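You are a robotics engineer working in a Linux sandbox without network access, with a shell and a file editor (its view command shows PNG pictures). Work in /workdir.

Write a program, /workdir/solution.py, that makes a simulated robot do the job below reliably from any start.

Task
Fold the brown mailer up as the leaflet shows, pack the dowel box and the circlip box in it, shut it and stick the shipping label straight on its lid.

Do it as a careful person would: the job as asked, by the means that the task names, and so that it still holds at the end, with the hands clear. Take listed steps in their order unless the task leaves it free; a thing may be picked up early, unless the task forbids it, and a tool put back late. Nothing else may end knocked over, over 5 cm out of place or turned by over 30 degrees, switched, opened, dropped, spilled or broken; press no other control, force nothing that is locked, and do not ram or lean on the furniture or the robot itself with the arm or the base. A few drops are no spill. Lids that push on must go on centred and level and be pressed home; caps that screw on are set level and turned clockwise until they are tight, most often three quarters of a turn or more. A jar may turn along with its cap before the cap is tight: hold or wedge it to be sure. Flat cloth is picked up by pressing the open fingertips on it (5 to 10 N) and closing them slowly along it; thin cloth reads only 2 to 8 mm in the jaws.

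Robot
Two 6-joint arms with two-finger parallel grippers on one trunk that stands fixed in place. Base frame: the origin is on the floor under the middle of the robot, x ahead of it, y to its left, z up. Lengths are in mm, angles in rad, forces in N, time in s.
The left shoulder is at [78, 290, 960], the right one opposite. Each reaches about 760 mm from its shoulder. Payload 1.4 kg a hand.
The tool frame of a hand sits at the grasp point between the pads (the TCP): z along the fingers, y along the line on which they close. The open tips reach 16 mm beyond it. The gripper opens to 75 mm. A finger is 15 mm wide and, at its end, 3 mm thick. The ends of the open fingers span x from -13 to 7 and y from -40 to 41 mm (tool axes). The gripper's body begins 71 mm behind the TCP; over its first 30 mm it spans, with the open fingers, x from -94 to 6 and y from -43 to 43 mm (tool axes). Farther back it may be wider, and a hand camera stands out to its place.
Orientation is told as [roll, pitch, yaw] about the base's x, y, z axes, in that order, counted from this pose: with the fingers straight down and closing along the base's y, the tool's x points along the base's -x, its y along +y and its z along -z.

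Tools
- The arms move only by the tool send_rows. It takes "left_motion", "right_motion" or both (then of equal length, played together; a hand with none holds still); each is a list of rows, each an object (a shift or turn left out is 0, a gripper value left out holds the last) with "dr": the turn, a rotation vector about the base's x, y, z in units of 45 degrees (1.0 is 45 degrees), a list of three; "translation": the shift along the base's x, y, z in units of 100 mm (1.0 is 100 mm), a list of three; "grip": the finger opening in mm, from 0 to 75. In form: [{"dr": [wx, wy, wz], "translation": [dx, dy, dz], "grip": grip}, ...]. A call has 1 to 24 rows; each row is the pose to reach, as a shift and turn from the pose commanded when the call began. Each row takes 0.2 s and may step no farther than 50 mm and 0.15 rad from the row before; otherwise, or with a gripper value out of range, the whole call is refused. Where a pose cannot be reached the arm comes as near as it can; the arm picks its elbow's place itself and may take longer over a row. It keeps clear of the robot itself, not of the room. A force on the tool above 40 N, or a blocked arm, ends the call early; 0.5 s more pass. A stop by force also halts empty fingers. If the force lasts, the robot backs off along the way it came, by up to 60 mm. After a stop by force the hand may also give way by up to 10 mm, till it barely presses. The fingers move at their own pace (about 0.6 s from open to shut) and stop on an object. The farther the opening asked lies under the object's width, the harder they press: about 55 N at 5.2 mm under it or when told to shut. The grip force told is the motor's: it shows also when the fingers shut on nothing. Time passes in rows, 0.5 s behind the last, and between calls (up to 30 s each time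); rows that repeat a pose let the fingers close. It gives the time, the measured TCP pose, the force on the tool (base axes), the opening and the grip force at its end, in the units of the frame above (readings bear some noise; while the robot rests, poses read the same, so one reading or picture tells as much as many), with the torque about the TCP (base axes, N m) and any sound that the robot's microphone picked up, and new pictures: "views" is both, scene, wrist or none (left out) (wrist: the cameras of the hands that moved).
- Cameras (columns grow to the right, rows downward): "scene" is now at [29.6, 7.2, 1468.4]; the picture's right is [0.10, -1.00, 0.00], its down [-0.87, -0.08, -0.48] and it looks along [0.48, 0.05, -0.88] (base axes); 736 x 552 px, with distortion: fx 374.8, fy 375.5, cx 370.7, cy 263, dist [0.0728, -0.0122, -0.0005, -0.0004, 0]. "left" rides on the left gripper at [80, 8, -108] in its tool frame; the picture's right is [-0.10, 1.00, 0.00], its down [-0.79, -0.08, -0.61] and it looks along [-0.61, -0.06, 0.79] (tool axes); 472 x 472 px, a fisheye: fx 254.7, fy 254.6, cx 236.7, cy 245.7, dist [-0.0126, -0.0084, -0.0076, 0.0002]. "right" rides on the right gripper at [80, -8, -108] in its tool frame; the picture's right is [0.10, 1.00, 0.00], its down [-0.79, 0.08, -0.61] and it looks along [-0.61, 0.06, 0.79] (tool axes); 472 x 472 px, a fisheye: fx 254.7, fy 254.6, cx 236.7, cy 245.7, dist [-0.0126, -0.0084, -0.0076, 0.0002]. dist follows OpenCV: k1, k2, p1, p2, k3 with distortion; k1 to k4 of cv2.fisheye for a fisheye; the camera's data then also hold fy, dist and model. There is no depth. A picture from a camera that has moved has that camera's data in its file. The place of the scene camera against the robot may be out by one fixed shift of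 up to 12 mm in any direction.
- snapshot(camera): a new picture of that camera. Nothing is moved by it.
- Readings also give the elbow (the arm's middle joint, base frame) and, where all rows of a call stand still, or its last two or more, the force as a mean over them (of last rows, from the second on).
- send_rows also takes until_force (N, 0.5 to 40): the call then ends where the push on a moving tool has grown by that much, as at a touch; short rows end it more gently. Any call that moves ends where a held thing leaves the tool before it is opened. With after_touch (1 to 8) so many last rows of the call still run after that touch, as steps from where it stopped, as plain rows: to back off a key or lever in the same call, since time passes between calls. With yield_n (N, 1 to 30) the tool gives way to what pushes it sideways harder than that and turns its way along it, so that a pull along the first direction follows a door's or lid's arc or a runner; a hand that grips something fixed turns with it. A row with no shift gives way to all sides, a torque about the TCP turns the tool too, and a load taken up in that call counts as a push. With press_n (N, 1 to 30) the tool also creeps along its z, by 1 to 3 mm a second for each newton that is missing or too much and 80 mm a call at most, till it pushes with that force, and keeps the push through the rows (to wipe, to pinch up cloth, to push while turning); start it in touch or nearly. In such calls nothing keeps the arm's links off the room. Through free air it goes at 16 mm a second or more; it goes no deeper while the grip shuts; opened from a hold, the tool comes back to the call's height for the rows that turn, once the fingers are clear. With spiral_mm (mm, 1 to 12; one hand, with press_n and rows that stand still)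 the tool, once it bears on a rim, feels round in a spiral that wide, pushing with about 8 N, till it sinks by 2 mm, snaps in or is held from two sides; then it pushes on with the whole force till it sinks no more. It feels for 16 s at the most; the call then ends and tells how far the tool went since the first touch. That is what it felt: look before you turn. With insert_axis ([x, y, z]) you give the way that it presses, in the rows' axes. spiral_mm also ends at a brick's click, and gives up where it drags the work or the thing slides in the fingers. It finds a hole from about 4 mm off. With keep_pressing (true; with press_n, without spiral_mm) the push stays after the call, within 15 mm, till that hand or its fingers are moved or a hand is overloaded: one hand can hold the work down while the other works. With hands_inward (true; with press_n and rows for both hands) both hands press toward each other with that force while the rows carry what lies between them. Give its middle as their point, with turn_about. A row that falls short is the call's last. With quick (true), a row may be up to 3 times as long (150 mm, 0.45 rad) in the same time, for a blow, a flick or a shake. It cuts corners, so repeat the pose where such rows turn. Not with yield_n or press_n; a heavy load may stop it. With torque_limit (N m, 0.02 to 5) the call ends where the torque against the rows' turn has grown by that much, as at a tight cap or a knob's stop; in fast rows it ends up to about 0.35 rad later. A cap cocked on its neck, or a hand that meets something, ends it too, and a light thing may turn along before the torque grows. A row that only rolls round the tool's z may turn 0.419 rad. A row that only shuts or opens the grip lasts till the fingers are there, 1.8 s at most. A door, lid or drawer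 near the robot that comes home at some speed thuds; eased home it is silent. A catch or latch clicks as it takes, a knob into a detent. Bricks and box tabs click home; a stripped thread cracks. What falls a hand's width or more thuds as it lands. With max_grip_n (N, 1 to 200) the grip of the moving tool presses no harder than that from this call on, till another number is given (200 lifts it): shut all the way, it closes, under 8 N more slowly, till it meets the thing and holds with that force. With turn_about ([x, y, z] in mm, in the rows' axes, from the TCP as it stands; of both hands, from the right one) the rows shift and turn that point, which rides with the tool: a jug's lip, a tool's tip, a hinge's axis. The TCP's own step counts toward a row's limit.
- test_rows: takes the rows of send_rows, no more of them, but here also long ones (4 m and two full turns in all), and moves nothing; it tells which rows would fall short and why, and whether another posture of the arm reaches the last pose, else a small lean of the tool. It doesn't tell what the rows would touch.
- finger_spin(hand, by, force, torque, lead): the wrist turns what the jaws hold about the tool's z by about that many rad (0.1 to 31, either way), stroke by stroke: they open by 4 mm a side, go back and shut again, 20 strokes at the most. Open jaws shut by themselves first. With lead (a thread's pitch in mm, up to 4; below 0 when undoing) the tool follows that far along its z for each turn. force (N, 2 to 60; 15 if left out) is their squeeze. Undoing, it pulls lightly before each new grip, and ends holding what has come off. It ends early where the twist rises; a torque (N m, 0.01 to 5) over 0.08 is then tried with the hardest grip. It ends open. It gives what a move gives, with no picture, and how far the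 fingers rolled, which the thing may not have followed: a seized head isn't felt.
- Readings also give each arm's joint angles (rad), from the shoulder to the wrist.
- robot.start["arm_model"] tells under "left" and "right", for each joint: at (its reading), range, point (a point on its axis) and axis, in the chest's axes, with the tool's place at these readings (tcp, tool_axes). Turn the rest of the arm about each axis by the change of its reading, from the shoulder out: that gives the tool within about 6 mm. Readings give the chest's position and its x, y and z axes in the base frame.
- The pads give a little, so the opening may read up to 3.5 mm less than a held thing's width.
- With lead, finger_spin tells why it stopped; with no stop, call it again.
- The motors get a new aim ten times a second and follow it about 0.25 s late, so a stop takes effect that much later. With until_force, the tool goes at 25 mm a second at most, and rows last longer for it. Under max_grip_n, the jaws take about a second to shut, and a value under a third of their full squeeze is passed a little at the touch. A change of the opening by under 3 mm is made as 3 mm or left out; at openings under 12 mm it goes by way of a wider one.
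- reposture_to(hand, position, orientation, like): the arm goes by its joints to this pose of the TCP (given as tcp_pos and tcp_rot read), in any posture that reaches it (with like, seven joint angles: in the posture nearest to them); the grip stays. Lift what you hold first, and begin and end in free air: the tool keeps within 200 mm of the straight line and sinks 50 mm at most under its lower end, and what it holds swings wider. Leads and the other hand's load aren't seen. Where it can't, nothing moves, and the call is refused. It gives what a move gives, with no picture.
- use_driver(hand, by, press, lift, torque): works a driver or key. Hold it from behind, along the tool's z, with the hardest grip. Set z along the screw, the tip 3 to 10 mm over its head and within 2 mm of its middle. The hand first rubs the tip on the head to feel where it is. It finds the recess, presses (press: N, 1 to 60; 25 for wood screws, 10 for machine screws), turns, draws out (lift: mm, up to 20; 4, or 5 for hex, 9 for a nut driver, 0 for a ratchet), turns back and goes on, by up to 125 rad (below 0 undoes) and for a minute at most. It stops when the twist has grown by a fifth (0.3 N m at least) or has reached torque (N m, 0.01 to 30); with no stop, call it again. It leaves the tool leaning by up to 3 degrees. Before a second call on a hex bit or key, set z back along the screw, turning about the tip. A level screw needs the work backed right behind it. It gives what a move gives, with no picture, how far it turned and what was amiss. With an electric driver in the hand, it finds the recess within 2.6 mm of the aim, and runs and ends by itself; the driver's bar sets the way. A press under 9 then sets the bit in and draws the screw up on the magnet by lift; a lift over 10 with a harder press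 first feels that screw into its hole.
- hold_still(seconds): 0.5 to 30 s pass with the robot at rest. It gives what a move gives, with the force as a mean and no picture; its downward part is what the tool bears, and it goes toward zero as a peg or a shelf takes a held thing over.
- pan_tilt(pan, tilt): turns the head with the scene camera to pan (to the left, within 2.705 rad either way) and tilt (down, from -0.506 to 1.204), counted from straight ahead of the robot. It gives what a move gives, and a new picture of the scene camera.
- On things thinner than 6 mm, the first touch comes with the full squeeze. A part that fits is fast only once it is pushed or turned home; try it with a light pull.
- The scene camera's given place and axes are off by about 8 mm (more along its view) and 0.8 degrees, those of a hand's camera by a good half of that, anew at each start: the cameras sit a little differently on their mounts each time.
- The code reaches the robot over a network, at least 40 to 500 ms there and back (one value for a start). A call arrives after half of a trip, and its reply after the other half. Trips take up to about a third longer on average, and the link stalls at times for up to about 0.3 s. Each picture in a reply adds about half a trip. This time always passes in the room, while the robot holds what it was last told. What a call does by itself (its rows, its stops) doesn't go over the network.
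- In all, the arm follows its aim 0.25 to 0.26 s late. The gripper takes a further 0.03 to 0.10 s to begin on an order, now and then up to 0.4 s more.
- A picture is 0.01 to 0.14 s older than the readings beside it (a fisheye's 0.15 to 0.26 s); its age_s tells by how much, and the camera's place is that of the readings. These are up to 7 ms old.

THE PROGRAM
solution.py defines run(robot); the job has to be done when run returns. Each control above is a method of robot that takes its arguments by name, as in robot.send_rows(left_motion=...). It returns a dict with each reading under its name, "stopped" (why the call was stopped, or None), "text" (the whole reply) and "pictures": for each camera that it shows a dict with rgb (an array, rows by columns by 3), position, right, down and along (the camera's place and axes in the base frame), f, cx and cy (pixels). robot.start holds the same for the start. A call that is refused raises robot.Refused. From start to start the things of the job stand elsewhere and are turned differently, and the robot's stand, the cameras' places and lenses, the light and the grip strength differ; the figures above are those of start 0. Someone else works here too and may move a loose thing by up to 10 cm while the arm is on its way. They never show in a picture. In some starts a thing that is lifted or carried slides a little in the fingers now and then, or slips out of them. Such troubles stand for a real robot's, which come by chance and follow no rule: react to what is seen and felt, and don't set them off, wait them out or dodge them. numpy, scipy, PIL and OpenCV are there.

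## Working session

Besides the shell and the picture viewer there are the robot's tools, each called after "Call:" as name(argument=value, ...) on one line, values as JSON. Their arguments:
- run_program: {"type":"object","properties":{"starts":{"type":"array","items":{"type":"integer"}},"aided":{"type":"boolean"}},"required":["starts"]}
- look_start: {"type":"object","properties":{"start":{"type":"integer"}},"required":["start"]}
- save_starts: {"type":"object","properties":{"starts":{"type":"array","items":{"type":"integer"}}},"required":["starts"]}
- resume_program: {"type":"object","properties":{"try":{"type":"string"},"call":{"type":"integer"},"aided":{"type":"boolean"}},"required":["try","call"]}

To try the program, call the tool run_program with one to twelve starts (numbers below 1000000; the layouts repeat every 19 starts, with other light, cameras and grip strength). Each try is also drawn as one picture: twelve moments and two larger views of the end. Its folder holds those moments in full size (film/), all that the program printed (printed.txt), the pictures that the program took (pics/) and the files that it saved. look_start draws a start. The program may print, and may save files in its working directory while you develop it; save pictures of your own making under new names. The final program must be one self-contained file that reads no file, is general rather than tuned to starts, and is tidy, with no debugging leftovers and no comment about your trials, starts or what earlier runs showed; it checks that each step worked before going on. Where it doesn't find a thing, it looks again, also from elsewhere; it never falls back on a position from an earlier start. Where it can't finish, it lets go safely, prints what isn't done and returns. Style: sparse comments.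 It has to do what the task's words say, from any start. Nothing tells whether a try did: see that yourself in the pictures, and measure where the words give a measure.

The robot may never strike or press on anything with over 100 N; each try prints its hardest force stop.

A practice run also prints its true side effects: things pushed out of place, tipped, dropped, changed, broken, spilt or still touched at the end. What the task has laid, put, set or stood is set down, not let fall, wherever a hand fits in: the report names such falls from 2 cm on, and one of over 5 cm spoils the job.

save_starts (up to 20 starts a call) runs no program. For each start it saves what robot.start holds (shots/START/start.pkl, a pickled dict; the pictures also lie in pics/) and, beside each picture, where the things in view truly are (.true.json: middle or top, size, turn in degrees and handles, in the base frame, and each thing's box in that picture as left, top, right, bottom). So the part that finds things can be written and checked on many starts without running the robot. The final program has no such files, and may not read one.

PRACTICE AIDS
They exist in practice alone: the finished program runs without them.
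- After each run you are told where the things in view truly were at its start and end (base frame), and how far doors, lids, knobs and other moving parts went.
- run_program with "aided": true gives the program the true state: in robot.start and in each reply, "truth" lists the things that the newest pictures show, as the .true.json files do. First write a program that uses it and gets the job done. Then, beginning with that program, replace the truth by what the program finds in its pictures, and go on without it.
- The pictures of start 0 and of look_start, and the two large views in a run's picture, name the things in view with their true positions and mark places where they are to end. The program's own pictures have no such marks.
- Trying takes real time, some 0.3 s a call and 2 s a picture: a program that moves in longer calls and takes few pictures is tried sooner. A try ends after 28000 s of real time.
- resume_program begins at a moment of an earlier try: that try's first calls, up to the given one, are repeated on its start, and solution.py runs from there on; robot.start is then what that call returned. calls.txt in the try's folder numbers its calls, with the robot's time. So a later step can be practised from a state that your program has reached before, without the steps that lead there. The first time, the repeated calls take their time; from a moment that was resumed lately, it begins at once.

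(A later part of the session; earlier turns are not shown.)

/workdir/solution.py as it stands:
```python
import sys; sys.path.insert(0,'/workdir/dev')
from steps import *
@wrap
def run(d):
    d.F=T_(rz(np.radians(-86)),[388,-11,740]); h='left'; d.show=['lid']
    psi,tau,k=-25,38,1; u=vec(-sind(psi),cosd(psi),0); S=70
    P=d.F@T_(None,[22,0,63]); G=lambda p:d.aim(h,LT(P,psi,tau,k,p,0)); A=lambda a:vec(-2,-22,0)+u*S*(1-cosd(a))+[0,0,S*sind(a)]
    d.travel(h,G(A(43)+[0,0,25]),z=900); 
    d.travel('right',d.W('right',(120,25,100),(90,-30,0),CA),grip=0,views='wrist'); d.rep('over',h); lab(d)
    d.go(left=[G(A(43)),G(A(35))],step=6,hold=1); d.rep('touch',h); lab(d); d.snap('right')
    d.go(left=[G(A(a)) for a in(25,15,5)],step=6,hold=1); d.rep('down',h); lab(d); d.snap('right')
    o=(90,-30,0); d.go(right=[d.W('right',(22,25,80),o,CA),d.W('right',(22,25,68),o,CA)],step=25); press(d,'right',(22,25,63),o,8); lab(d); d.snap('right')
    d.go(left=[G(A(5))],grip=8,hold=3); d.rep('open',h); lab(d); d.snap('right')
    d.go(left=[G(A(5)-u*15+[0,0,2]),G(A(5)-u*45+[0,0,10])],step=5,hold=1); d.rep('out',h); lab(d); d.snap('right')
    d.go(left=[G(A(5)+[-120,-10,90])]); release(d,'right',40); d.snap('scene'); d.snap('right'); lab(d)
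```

View /workdir/v/a.png

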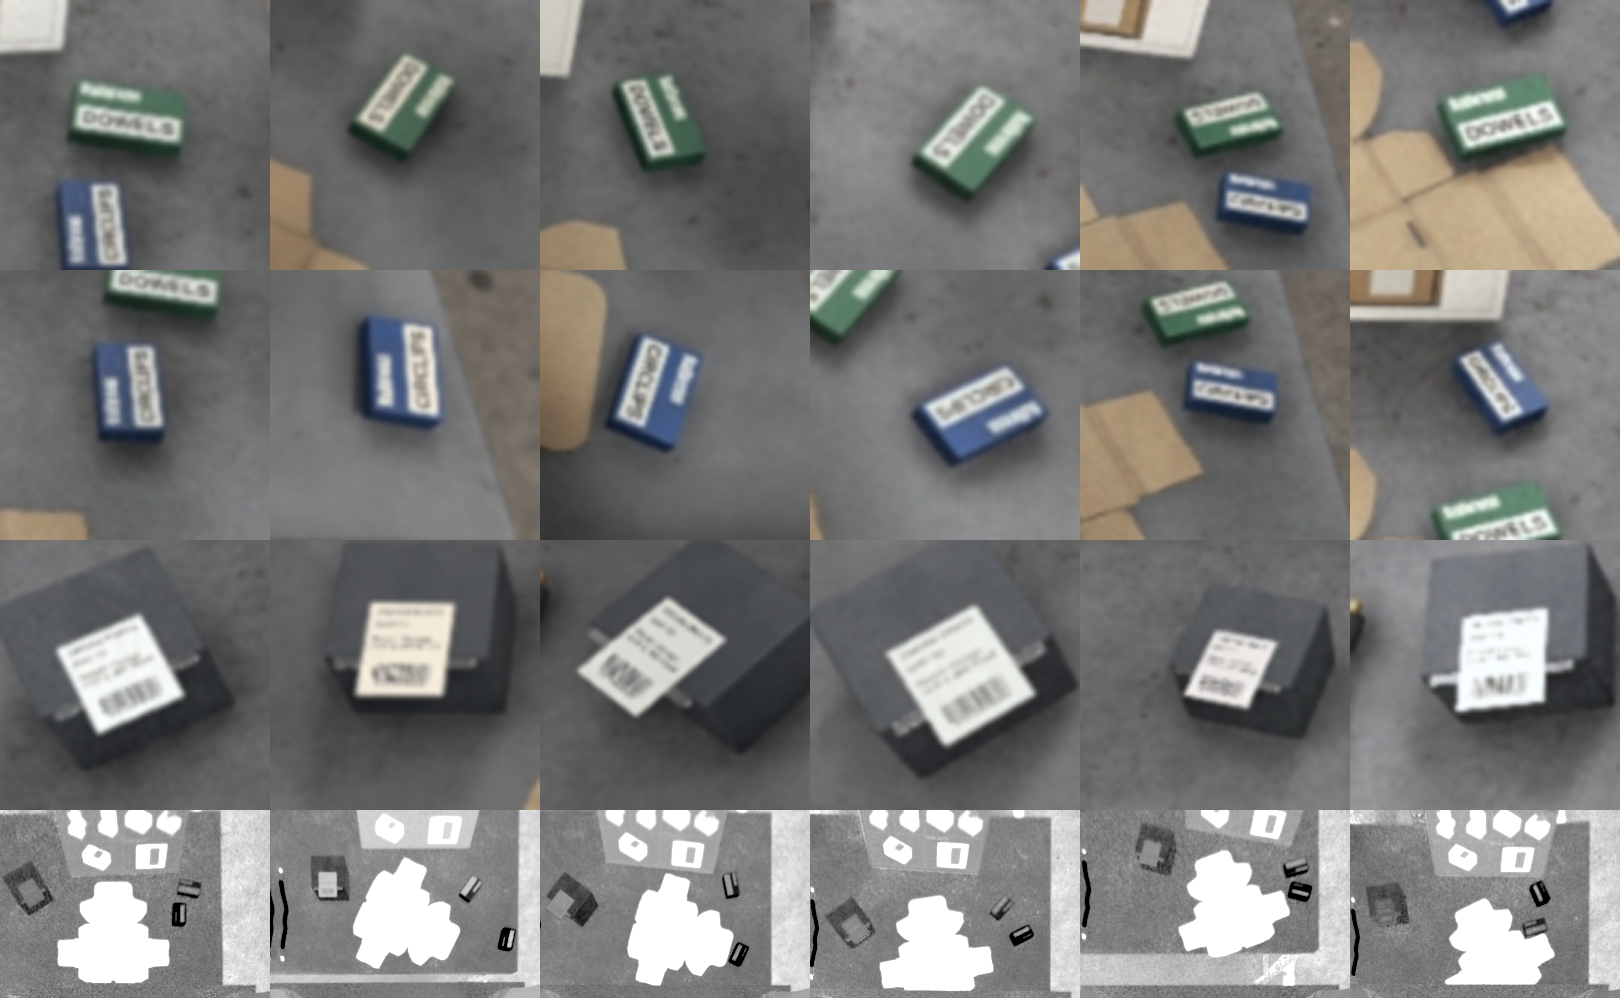

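```bash
cd /workdir; ls; ls src dev; wc -l src/*.py dev/*.py; cat build.py
```

```text
build.py
dev
mont.py
pics
runs
shots
show.py
solution.py
src
start0
v
dev:
__pycache__
arm.py
body.py
cal0.pkl
core.py
drv0.py
dry.py
eard.py
exp.py
flat.py
geo.py
kin.py
lay.py
mail.py
pl.py
seen.py
steps.py

src:
a_geometry.py
b_arm.py
c_mailer.py
d_vision.py
e_sight.py
  145 src/a_geometry.py
  122 src/b_arm.py
   72 src/c_mailer.py
  190 src/d_vision.py
   77 src/e_sight.py
  106 dev/arm.py
   20 dev/body.py
  604 dev/core.py
   65 dev/drv0.py
   48 dev/dry.py
   25 dev/eard.py
   12 dev/exp.py
   31 dev/flat.py
   38 dev/geo.py
   41 dev/kin.py
   12 dev/lay.py
   30 dev/mail.py
    9 dev/pl.py
   15 dev/seen.py
  286 dev/steps.py
 1948 total
import glob
def text(): return ''.join(open(f).read() for f in sorted(glob.glob('/workdir/src/*.py'))).rstrip()+'\n'
def build(out='/workdir/dev/core.py'): open(out,'w').write(text())
if __name__=='__main__':
    import sys
    build()
    if len(sys.argv)>1: open('/workdir/solution.py','w').write(text() if sys.argv[1]=='final' else "import sys; sys.path.insert(0,'/workdir/dev')\nfrom wrap import run\n")
```

```bash
cd /workdir; cat src/a_geometry.py src/b_arm.py
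```

```text
"""Folds a die-cut mailer, packs two boxes in it, shuts it and labels it.

Lengths are in mm, forces in N and angles in degrees (joint angles in rad).
The mailer's frame lies on the table under the middle of its floor, with X to
its right, Y toward its lid and Z up. Hand paths are written for the right hand
in that frame and mirrored for the left one.
"""
from itertools import product

import cv2
import numpy as np
from scipy.ndimage import map_coordinates
from scipy.optimize import least_squares
from scipy.spatial.transform import Rotation

TABLE = 740.0
RIGHT, LEFT = 1, -1


class Unfinished(Exception):
    """A step that could not be completed."""


# ---------------------------------------------------------------- geometry

def vec(*values):
    return np.array(values, float)


def sind(angle):
    return np.sin(np.radians(angle))


def cosd(angle):
    return np.cos(np.radians(angle))


def wrapped(angle, period=360):
    return (angle + period / 2) % period - period / 2


def axis_turn(i, j, angle):
    R = np.zeros(np.shape(angle) + (3, 3))
    R[..., 3 - i - j, 3 - i - j] = 1
    R[..., i, i] = R[..., j, j] = cosd(angle)
    R[..., j, i] = sind(angle)
    R[..., i, j] = -R[..., j, i]
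    return R


def rx(angle):
    return axis_turn(1, 2, angle)


def ry(angle):
    return axis_turn(2, 0, angle)


def rz(angle):
    return axis_turn(0, 1, angle)


def rotation(vector):
    return cv2.Rodrigues(np.array(vector, float))[0]


def rotvec(R):
    return Rotation.from_matrix(R).as_rotvec()


def frame(R=np.eye(3), p=(0, 0, 0)):
    T = np.zeros(np.shape(R)[:-2] + (4, 4))
    T[..., :3, :3] = R
    T[..., :3, 3] = p
    T[..., 3, 3] = 1
    return T


def shift(*p):
    return frame(p=p)


def nudge(error):
    return frame(rotation(error[3:]), error[:3])


def planar(place, z=TABLE):
    """Frame of a place (x, y, yaw), or of an array of places."""
    place = np.asarray(place, float)
    return frame(rz(place[..., 2]), place * [1, 1, 0] + [0, 0, z])


def inverse(T):
    return frame(T[:3, :3].T, -T[:3, :3].T @ T[:3, 3])


def apply(T, points):
    points = np.asarray(points, float)
    if points.ndim == 1:
        return T[..., :3, :3] @ points + T[..., :3, 3]
    return points @ np.swapaxes(T[..., :3, :3], -1, -2) + T[..., None, :3, 3]


def difference(A, B):
    return np.r_[B[:3, 3] - A[:3, 3], rotvec(B[:3, :3] @ A[:3, :3].T)]


def blend(A, B, t):
    d = difference(A, B) * t
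    return frame(rotation(d[3:]) @ A[:3, :3], A[:3, 3] + d[:3])


def along_outline(corners, spacing):
    corners = np.array(corners, float)
    return np.vstack([np.linspace(a, b, int(np.linalg.norm(b - a) / spacing) + 1, endpoint=False)
                      for a, b in zip(corners, np.roll(corners, -1, 0))])


def cuboid(xs, ys, zs):
    return np.array(list(product(xs, ys, zs)), float)


def cylinder(a, b, radius, rings=3):
    axis = vec(*b) - vec(*a)
    u, v = np.linalg.svd(axis[None])[2][1:]
    ring = [radius * (u * cosd(t) + v * sind(t)) for t in range(0, 360, 45)]
    return np.vstack([centre + ring for centre in np.linspace(a, b, rings)])


class Block:
    """An upright box in the room."""

    def __init__(self, place, size, foot=TABLE):
        self.place, self.size, self.foot = vec(*place), vec(*size), foot

    def distance(self, points):
        centre = planar(self.place, self.foot + self.size[2] / 2)
        out = abs((points - centre[:3, 3]) @ centre[:3, :3]) - self.size / 2
        return np.linalg.norm(np.maximum(out, 0), axis=-1) + np.minimum(out.max(-1), 0)

    def corners(self):
        x, y, z = self.size
        return apply(planar(self.place, self.foot), cuboid((-x / 2, x / 2), (-y / 2, y / 2), (0, z)))


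# ---------------------------------------------------------------- the arms

DOWN = np.diag([-1.0, 1.0, -1.0])
LOWEST = vec(-2.5, -1.535, 0.35, -1.535, -1.535, -2.059)
HIGHEST = vec(2.5, 2.059, 3.054, 1.535, 1.535, 2.059)
STIFFNESS = vec(80, 80, 80, 12, 10, 10)           # N m / rad, of the joints' control
FLEX = vec(1.0, 1.0, 1.5, 13, 13, 13) * 1e-3      # rad / N m, unseen by the motors
MASSES = vec(1.2, 0.85, 0.4, 0.35, 0.55)
WRIST_TO_TCP = vec(44, 0, 166.3)
CHEST_PLATE = Block((0, 0, 0), (320, 760, 16), 877)

FINGER = np.array([(7, 0, 16), (-13, 0, 13), (7, 3, 16), (-13, 3, 13), (6, 9, -9), (-33, 5, -9),
                   (6, 18, -30), (-63, 8, -30), (6, 0, -52), (6, 28, -52), (-40, 28, -52),
                   (-94, 0, -50), (-94, 12, -50), (6, 33, -71), (-44, 33, -71), (-94, 33, -71)], float)
HAND = [cuboid((6, -44, -94), (-43, 0, 43), (-71, -85)), cylinder((-44, 0, -85), (-44, 0, -195), 30),
        cuboid((0, 35, 70), (-6, 6), (-114, -126)), cuboid((70, 102), (-20, 20), (-100, -136))]
WRIST = [cylinder((30, 0, 0), (100, 0, 0), 33), cylinder((60, 0, 0), (60, 0, 74), 30),
         cylinder((0, -38, 74), (0, 38, 74), 36)]
FOREARM = cylinder((0, 0, 45), (245, 0, 60), 42, 6)
UPPER_ARM = cylinder((0, 0, 0), (0, 0, 290), 55, 4)

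# Errors of an arm: shift of its base, joint offsets, shift and turn of its camera.
ARM_ERROR = np.repeat([4, 0.015, 0.045, 5, 0.008], 3)


class Arm:
    """Kinematics of one arm, with the errors found by calibration."""

    def __init__(self, side):
        self.side = side
        self.name = 'right' if side == RIGHT else 'left'
        self.base = vec(60, -300 * side, 960)
        self.error = np.zeros(len(ARM_ERROR))

    def joints(self, reply):
        a, s = reply[self.name + '_joint angles'], self.side
        return vec(s * a[0], a[1], a[3], a[4], s * (np.pi / 2 - a[5]), -s * a[6])

    def read_pose(self, reply):
        turn = Rotation.from_euler('xyz', reply[self.name + '_tcp_rot']).as_matrix()
        return frame(turn @ DOWN, reply[self.name + '_tcp_pos'])

    def links(self, q):
        """Frames of the upper arm, forearm, wrist, hand's shaft and tool."""
        a = np.degrees(np.moveaxis(q, -1, 0))
        upper = frame(rz(a[0]), self.base) @ frame(ry(a[1]), (20, 0, 0))
        fore = upper @ frame(ry(a[2] - 90), (0, 0, 264))
        wrist = fore @ frame(ry(a[3] - 90), (245, 0, 60)) @ shift(0, 0, -74)
        shaft = wrist @ frame(rx(a[4]))
        return upper, fore, wrist, shaft, shaft @ frame(rz(a[5]) @ DOWN) @ shift(*WRIST_TO_TCP)

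    def forward(self, q):
        return self.links(q)[-1]

    def axes(self, q):
        upper, fore, wrist, shaft, tool = self.links(q)
        points = [self.base, upper[:3, 3], fore[:3, 3], apply(wrist, (0, 0, 74)), wrist[:3, 3], wrist[:3, 3]]
        return np.array(points), np.array([(0, 0, 1), *[upper[:3, 1]] * 3, wrist[:3, 0], shaft[:3, 2]]), tool

    def jacobian(self, q):
        points, axes, tool = self.axes(q)
        return np.vstack([np.cross(axes, tool[:3, 3] - points).T, axes.T])

    def solve(self, T):
        """Joint angles for a pose or an array of poses; out of reach, the arm is stretched."""
        R = T[..., :3, :3]
        w = T[..., :3, 3] - R @ WRIST_TO_TCP - self.base
        swing = np.arctan2(w[..., 1], w[..., 0])
        M = rz(-np.degrees(swing)) @ R @ DOWN
        pitch = np.arctan2(M[..., 0, 2], M[..., 2, 2])
        x = np.hypot(w[..., 0], w[..., 1]) - 20 + 74 * np.sin(pitch)
        z = w[..., 2] + 74 * np.cos(pitch)
        fore = np.hypot(245, 60)
        bend = np.arccos(np.clip((x * x + z * z - 264 ** 2 - fore ** 2) / (2 * 264 * fore), -1, 1))
        shoulder = np.arctan2(x, z) - np.arctan2(fore * np.sin(bend), 264 + fore * np.cos(bend))
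        elbow = bend + np.arctan2(60, 245)
        return np.stack([swing, shoulder, elbow, pitch + np.pi - shoulder - elbow,
                         np.arcsin(np.clip(-M[..., 1, 2], -1, 1)), np.arctan2(M[..., 1, 0], M[..., 1, 1])], -1)

    def sag(self, q):
        p, axes, tool = self.axes(q)
        centres = np.array([(p[1] + p[2]) / 2, (p[2] + p[3]) / 2, (p[3] + p[4]) / 2, p[4],
                            apply(tool, (-40, 0, -100))])
        levers = np.array([MASSES[max(j - 1, 0):] @ (centres[max(j - 1, 0):] - p[j]) for j in range(6)])
        return FLEX * (np.cross(levers, (0, 0, -9.81e-3)) * axes).sum(1)

    def true_joints(self, q, error=None):
        error = self.error if error is None else error
        return q + error[3:9] + self.sag(q)

    def true_pose(self, q, error=None):
        error = self.error if error is None else error
        return shift(*error[:3]) @ self.forward(self.true_joints(q, error))

    def joints_for(self, T):
        """Readings at which the tool truly is at T, leaving out the sag."""
        return self.solve(shift(*-self.error[:3]) @ T) - self.error[3:9]

    def command(self, T, force=None, moment=None):
        """Pose to command so that the tool truly is at T and exerts that force and moment."""
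        q = self.joints_for(T)
        q = q - self.sag(q)
        if force is not None:
            lead = self.jacobian(q).T @ np.r_[force, moment] / 1000 / STIFFNESS
            q = q + lead / max(1, abs(lead).max() / 0.225)
        return self.forward(np.clip(q, LOWEST + 0.02, HIGHEST - 0.02))

    def reachable(self, T):
        return self.forward(np.clip(self.solve(T), LOWEST + 0.01, HIGHEST - 0.01))

    def solids(self, q, opening):
        """Convex point sets that cover the fingers, hand, wrist, forearm and upper arm."""
        upper, fore, wrist, _, tool = [shift(*self.error[:3]) @ T for T in self.links(q)]
        finger = FINGER + (0, opening / 2, 0)
        return ([apply(tool, part) for part in (finger, finger * (1, -1, 1), *HAND)]
                + [apply(wrist, part) for part in WRIST] + [apply(fore, FOREARM), apply(upper, UPPER_ARM)])


def joint_room(q):
    return np.degrees(np.minimum(q - LOWEST, HIGHEST - q).min(-1))
```

```bash
cd /workdir; cat src/c_mailer.py src/d_vision.py src/e_sight.py
```

```text
# ---------------------------------------------------------------- the mailer

def both_halves(half):
    return half + [(-x, y) for x, y in half[::-1] if x]


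def cut_out():
    """Panels of the blank: name -> parent, point on the crease, its axis, outline."""
    panels = {
        'floor': (None, (0, 0), (1, 0), both_halves([(88, -54), (88, 54)])),
        'front': ('floor', (0, -54), (-1, 0),
                  both_halves([(0, -104.5), (7, -107.5), (10, -114.5), (85, -114.5), (85, -54)])),
        'back': ('floor', (0, 54), (1, 0), both_halves([(85, 54), (85, 115)])),
        'lid': ('back', (0, 115), (1, 0), both_halves([(78, 115), (78, 219.5)])),
        'tuck': ('lid', (0, 219.5), (1, 0), both_halves([(74, 219.5), (74, 255), (68.5, 267.5), (56, 273)])),
    }
    ear = [(85, 57.5), (131, 57.5), (135, 61.5), (135, 98), (110, 112.5), (85, 113.5)]
    inner = [(156, 51), (215.5, 48.5), (215.5, 38), (218.5, 37), (218.5, 20), (215.5, 19)]
    flaps = {
        'outer': ('floor', [(88, -55.5), (149.5, -55.5), (149.5, 55.5), (88, 55.5)]),
        'top': ('outer', [(149.5, -51), (156, -51), (156, 51), (149.5, 51)]),
        'inner': ('top', inner + [(x, -y) for x, y in inner[::-1]]),
        'front ear': ('front', [(x, -y) for x, y in ear]),
        'back ear': ('back', ear),
        'wing': ('lid', [(78, 117.5), (90, 120.5), (100, 127), (115, 143), (129.5, 163), (129.5, 195), (78, 214)]),
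    }
    for side, (name, (parent, outline)) in product((RIGHT, LEFT), flaps.items()):
        panels[name, side] = (parent if parent in panels else (parent, side), (outline[0][0] * side, 0),
                              (0, -side), [(x * side, y) for x, y in outline])
    return panels


PANELS = cut_out()
CARD = 3.0
RIMS = {name: along_outline(panel[3], 4) for name, panel in PANELS.items()}


class Mailer:
    """Where the mailer lies and how far each crease is folded."""

    def __init__(self, place, folds=()):
        self.place = vec(*place)
        self.folds = {**dict.fromkeys(PANELS, 0.0), **dict(folds)}

    @property
    def frame(self):
        return planar(self.place)

    def changed(self, folds=(), by=(0, 0, 0)):
        return Mailer(self.place + by, {**self.folds, **dict(folds)})

    def rims(self, depth):
        """Outline of each panel in the room, at that depth in the card."""
        frames, rims = {None: self.frame}, []
        for name, (parent, point, axis, _) in PANELS.items():
            R, p = rotation(vec(*axis, 0) * np.radians(self.folds[name])), vec(*point, CARD / 2)
            frames[name] = frames[parent] @ frame(R, p - R @ p)
            rims.append(apply(frames[name], np.c_[RIMS[name], np.full(len(RIMS[name]), depth)]))
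        return rims

    def edge_points(self):
        return np.vstack(self.rims(0) + self.rims(CARD))


def next_edge_points():
    sizes = [len(rim) for rim in RIMS.values()] * 2
    return np.concatenate([np.roll(np.arange(end - n, end), -1) for n, end in zip(sizes, np.cumsum(sizes))])


NEXT_EDGE_POINT = next_edge_points()


# ---------------------------------------------------------------- pictures

class View:
    """A picture, its camera's place, and which of its pixels the robot may hide."""

    def __init__(self, picture):
        self.lens = picture
        self.rgb = cv2.GaussianBlur(np.asarray(picture['rgb'], np.float32), (0, 0), 0.7)
        u, _, v = np.linalg.svd(np.array([picture['right'], picture['down'], picture['along']], float).T)
        self.pose = frame(u @ v, picture['position'])
        self.free = np.ones(self.rgb.shape[:2], np.float32)

    def project(self, points, pose=None):
        x, y, z = np.moveaxis(apply(inverse(self.pose if pose is None else pose), points), -1, 0)
        k = self.lens['dist']
        if self.lens['model'] == 'fisheye':
            r = np.hypot(x, y) + 1e-9
            t = np.minimum(np.arctan2(r, z), 1.5)
            scale = t * np.polyval([*k[3::-1], 1], t * t) / r
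            a, b = x * scale, y * scale
        else:
            a, b = x / np.maximum(z, 20), y / np.maximum(z, 20)
            r2 = np.minimum(a * a + b * b, 2.5)
            scale = np.polyval([k[4], k[1], k[0], 1], r2)
            a, b = (a * scale + 2 * k[2] * a * b + k[3] * (r2 + 2 * a * a),
                    b * scale + k[2] * (r2 + 2 * b * b) + 2 * k[3] * a * b)
        return np.stack([self.lens['f'] * a + self.lens['cx'], self.lens['fy'] * b + self.lens['cy']], -1)

    def hide(self, solids):
        hidden = np.zeros(self.free.shape, np.uint8)
        camera = inverse(self.pose)
        for points in solids:
            points = np.vstack([points, (points + points.mean(0)) / 2, (points + np.roll(points, 1, 0)) / 2])
            points = points[apply(camera, points)[:, 2] > 25]
            if len(points) > 2:
                cv2.fillConvexPoly(hidden, cv2.convexHull(self.project(points).astype(np.int32)), 1)
        if self.lens['model'] == 'fisheye':
            rows, columns = np.indices(hidden.shape)
            hidden[np.hypot(columns - self.lens['cx'], rows - self.lens['cy']) > 1.04 * self.lens['f']] = 1
        self.free = 1.0 - cv2.dilate(hidden, np.ones((5, 5), np.uint8)).astype(np.float32)

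    def tint(self):
        """Colour of the table top, and how much redder the card shows in this camera."""
        uv = self.project(cuboid(range(280, 600, 8), range(-280, 280, 8), [TABLE]))
        colours = np.stack([sample(cv2.blur(self.rgb[..., c], (5, 5)), uv) for c in range(3)], -1)
        colours = colours[(sample(self.free, uv) > 0.99) & (colours.min(1) > 35)]
        if len(colours) < 50:
            raise Unfinished('the table is not in view')
        redness = np.log((colours[:, 0] + 6) / (colours[:, 2] + 6))
        low, high = np.percentile(redness, (15, 92))
        return np.median(colours[abs(redness - low) < 0.04], 0), max(high - low, 0.2)

    def balance(self, grey, redness):
        self.rgb = self.rgb * (grey.mean() / grey).astype(np.float32)
        red, _, blue = np.moveaxis(self.rgb, -1, 0)
        self.light = self.rgb.mean(-1)
        self.warmth = red - blue
        self.card = np.clip(2.5 * np.log((red + 6) / (blue + 6)) / redness - 0.75, 0, 1)

    def from_above(self, image, xs, ys, z=TABLE):
        uv = self.project(cuboid(xs, ys, [z]))
        return sample(image, uv).reshape(len(xs), len(ys)).astype(np.float32)


def sample(image, uv):
    return map_coordinates(image, [uv[..., 1], uv[..., 0]], order=1, cval=0)


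def silhouette(view, mailer, zoom=1):
    mask = np.zeros(np.array(view.free.shape) * zoom, np.uint8)
    for depth in np.linspace(0, CARD, 4):
        for rim in mailer.rims(depth):
            uv = (view.project(rim) + 0.5) * zoom - 0.5
            cv2.fillPoly(mask, [np.round(uv * 8).astype(np.int32)], 1, shift=3)
    return mask


def likeness(view, mailer):
    """Pixels of card less other pixels within the mailer's outline."""
    return float((silhouette(view, mailer) * view.free * (2 * view.card - 1)).sum())


def find_steps(image, uv, normals, reach, allowed):
    """Offsets along the normals at which the image steps down, and where it does."""
    width = max(1.5, reach / 6)
    stride = width / 3
    offsets = np.arange(-reach - width, reach + width + stride, stride)
    spots = uv[:, None] + normals[:, None] * offsets[None, :, None]
    profile = sample(image, spots)
    inside, outside, offsets = spots[:, :-6], spots[:, 6:], offsets[3:-3]
    drop = np.maximum(profile[:, :-6] - profile[:, 6:], 0)
    merit = drop * allowed(inside, outside) / (1 + (offsets / reach) ** 2)
    best = merit.argmax(1)
    rows = np.arange(len(uv))
    weights = np.maximum(drop - 0.6 * drop[rows, best][:, None], 0)
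    weights = weights * (abs(offsets - offsets[best][:, None]) <= 1.5 * width) + 1e-9
    return weights @ offsets / weights.sum(1), merit[rows, best] > 6


def card_edges(view, mailer, reach):
    """Edge points on the mailer's outline, their normals and the pixels at which they are seen."""
    uv = view.project(mailer.edge_points())
    tangent = uv[NEXT_EDGE_POINT] - uv
    length = np.linalg.norm(tangent, axis=1)
    normal = tangent[:, ::-1] * (1, -1) / (length[:, None] + 1e-9)
    mask = silhouette(view, mailer, 3)

    def covered(offset):
        return sample(mask, (uv + tangent / 2 + normal * offset + 0.5) * 3 - 0.5) > 0

    normal[covered(0.7)] *= -1
    index = np.flatnonzero(~covered(0.7) & ~covered(2) & ~covered(3.5) & covered(-0.7) & covered(-2.5)
                           & (length > 0.5) & (sample(view.free, uv) > 0.99))

    def allowed(inside, outside):
        return ((sample(view.card, inside) > 0.6) & (sample(view.card, outside) < 0.75)
                & (sample(view.free, inside) > 0.99) & (sample(view.free, outside) > 0.99))

    middle, normal = (uv + tangent / 2)[index], normal[index]
    offset, found = find_steps(view.warmth, middle, normal, reach, allowed)
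    return index[found], normal[found], (uv[index] + normal * offset[:, None])[found], len(index)


def fit_camera(view, mailer):
    """Camera's pose in the mailer's frame, its covariance, and the share of the outline that fits."""
    start = view.pose
    error = np.zeros(6)
    spread = vec(40, 40, 40, 0.15, 0.15, 0.15)
    scale = view.lens['f'] / np.linalg.norm(start[:3, 3] - mailer.frame[:3, 3])
    points = mailer.edge_points()
    for reach in np.maximum(vec(45, 35, 25, 16, 10, 6, 4, 3) * scale, 2.5):
        index, normal, seen, count = card_edges(view, mailer, reach)

        def misfit(e):
            off = ((view.project(points[index], start @ nudge(e)) - seen) * normal).sum(1)
            return np.r_[off, e / spread]

        fit = least_squares(misfit, error, loss='cauchy', f_scale=reach / 5, x_scale=spread, max_nfev=12)
        error = fit.x
        view.pose = start @ nudge(error)
    pose, view.pose = view.pose, start
    share = (abs(fit.fun[:-6]) < 1.2).sum() / max(count, 150)
    return inverse(mailer.frame) @ pose, np.linalg.inv(fit.jac.T @ fit.jac) * 4, share


def fit_mailer(views, mailer, doubts, reach=14):
    """Refines the place and the folds in doubts (crease -> spread); also gives the share that fits."""
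    names = list(doubts)
    spread = np.r_[reach, reach, reach / 2, [doubts[name] for name in names]]
    start, error = mailer, np.zeros(len(spread))

    def varied(e):
        return start.changed({name: start.folds[name] + d for name, d in zip(names, e[3:])}, e[:3])

    scales = [v.lens['f'] / np.linalg.norm(v.pose[:3, 3] - mailer.frame[:3, 3]) for v in views]
    for span in np.geomspace(reach * 1.5, 4, 5):
        edges = [card_edges(v, mailer, max(span * k, 2.5)) for v, k in zip(views, scales)]

        def misfit(e):
            points = varied(e).edge_points()
            off = [((v.project(points[index]) - seen) * normal).sum(1) / k
                   for v, k, (index, normal, seen, _) in zip(views, scales, edges)]
            return np.concatenate(off + [2 * e / spread])

        fit = least_squares(misfit, error, loss='cauchy', f_scale=span / 4, x_scale=spread, max_nfev=8)
        error = fit.x
        mailer = varied(error)
    return mailer, (abs(fit.fun[:-len(spread)]) < 2.2).sum() / max(sum(e[3] for e in edges), 40)


def find_blank(view):
    """The flat blank, by matching its outline at every turn."""
    xs, ys = np.arange(-100, 950, 5), np.arange(-650, 650, 5)
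    evidence = view.from_above((2 * view.card - 1) * view.free, xs, ys)
    best = (0, None)
    for yaw in range(-180, 180, 4):
        shape = np.zeros((125, 125), np.uint8)
        for rim in Mailer((0, 0, yaw)).rims(0):
            cv2.fillPoly(shape, [np.round(rim[:, 1::-1] / 5 + 62).astype(np.int32)], 1)
        template = 2.0 * shape - cv2.dilate(shape, np.ones((9, 9), np.uint8))
        match = cv2.matchTemplate(evidence, template.astype(np.float32), cv2.TM_CCORR) / shape.sum()
        _, value, _, (j, i) = cv2.minMaxLoc(match)
        if value > best[0]:
            best = (value, (xs[i + 62], ys[j + 62], yaw))
    if best[0] < 0.5:
        return None
    mailer, share = fit_mailer([view], Mailer(best[1]), {})
    return mailer if share > 0.5 else None


# ---------------------------------------------------------------- calibration

SCENE_ERROR = vec(9, 9, 11, 0.012, 0.012, 0.012)
POSTURE_SCATTER = vec(0.7, 0.7, 0.7, 0.004, 0.004, 0.004)


class Sight:
    """Turns pictures into calibrated views, and learns the errors of arms and cameras from the flat blank."""

    def __init__(self, arms):
        self.arms = arms
        self.scene_error = np.zeros(6)
        self.tints = {}
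        self.places = []
        self.sightings = []

    def camera_pose(self, arm, q, mount, error=None):
        if arm is None:
            return mount @ nudge(self.scene_error if error is None else error)
        error = arm.error if error is None else error
        return arm.true_pose(q, error) @ mount @ nudge(error[9:15])

    def view(self, reply, arm=None):
        name = arm.name if arm else 'scene'
        view = View(reply['pictures'][name])
        view.mounting = ((arm, arm.joints(reply), inverse(arm.read_pose(reply)) @ view.pose) if arm
                         else (None, None, view.pose))
        view.pose = self.camera_pose(*view.mounting)
        solids = [cuboid((x, x + 80), (y, y + 95), (877, 893))
                  for x in (-80, 0, 80) for y in range(-380, 380, 95)]
        for other in self.arms:
            solids += other.solids(other.true_joints(other.joints(reply)), reply[other.name + '_finger_gap'])
        view.hide(solids)
        if name not in self.tints:
            self.tints[name] = view.tint()
        view.balance(*self.tints[name])
        return view

    def learn(self, views, blank):
        """Adds views of the blank at one place; gives the blank as then seen."""
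        self.places.append(blank.place)
        for view in views:
            pose, covariance, share = fit_camera(view, blank)
            if share > 0.6:
                scatter = POSTURE_SCATTER * (1 if view.mounting[0] else 0.2)
                weight = np.linalg.inv(np.linalg.cholesky(covariance + np.diag(scatter ** 2)))
                self.sightings.append((view.mounting, len(self.places) - 1, pose, weight))
        self.adjust()
        for view in views:
            view.pose = self.camera_pose(*view.mounting)
        return Mailer(self.places[-1])

    def adjust(self):
        spread = np.r_[SCENE_ERROR, ARM_ERROR, ARM_ERROR]
        cuts = np.cumsum([len(SCENE_ERROR), len(ARM_ERROR), len(ARM_ERROR)])

        def misfit(values):
            scene, *errors, places = np.split(values, cuts)
            parts = [values[:len(spread)] / spread]
            for mounting, place, pose, weight in self.sightings:
                error = errors[self.arms.index(mounting[0])] if mounting[0] else scene
                gap = inverse(self.camera_pose(*mounting, error)) @ planar(places.reshape(-1, 3)[place]) @ pose
                off = weight @ difference(np.eye(4), gap)
                parts.append(off / (1 + off @ off / 30) ** 0.25)
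            return np.concatenate(parts)

        start = np.concatenate([self.scene_error, *[arm.error for arm in self.arms], *self.places])
        scale = np.r_[spread, [10, 10, 1] * len(self.places)]
        self.scene_error, *errors, places = np.split(least_squares(misfit, start, x_scale=scale, max_nfev=15).x, cuts)
        for arm, error in zip(self.arms, errors):
            arm.error = error
        self.places = list(places.reshape(-1, 3))

    def count(self, arm):
        return sum(mounting[0] is arm for mounting, *_ in self.sightings)
```

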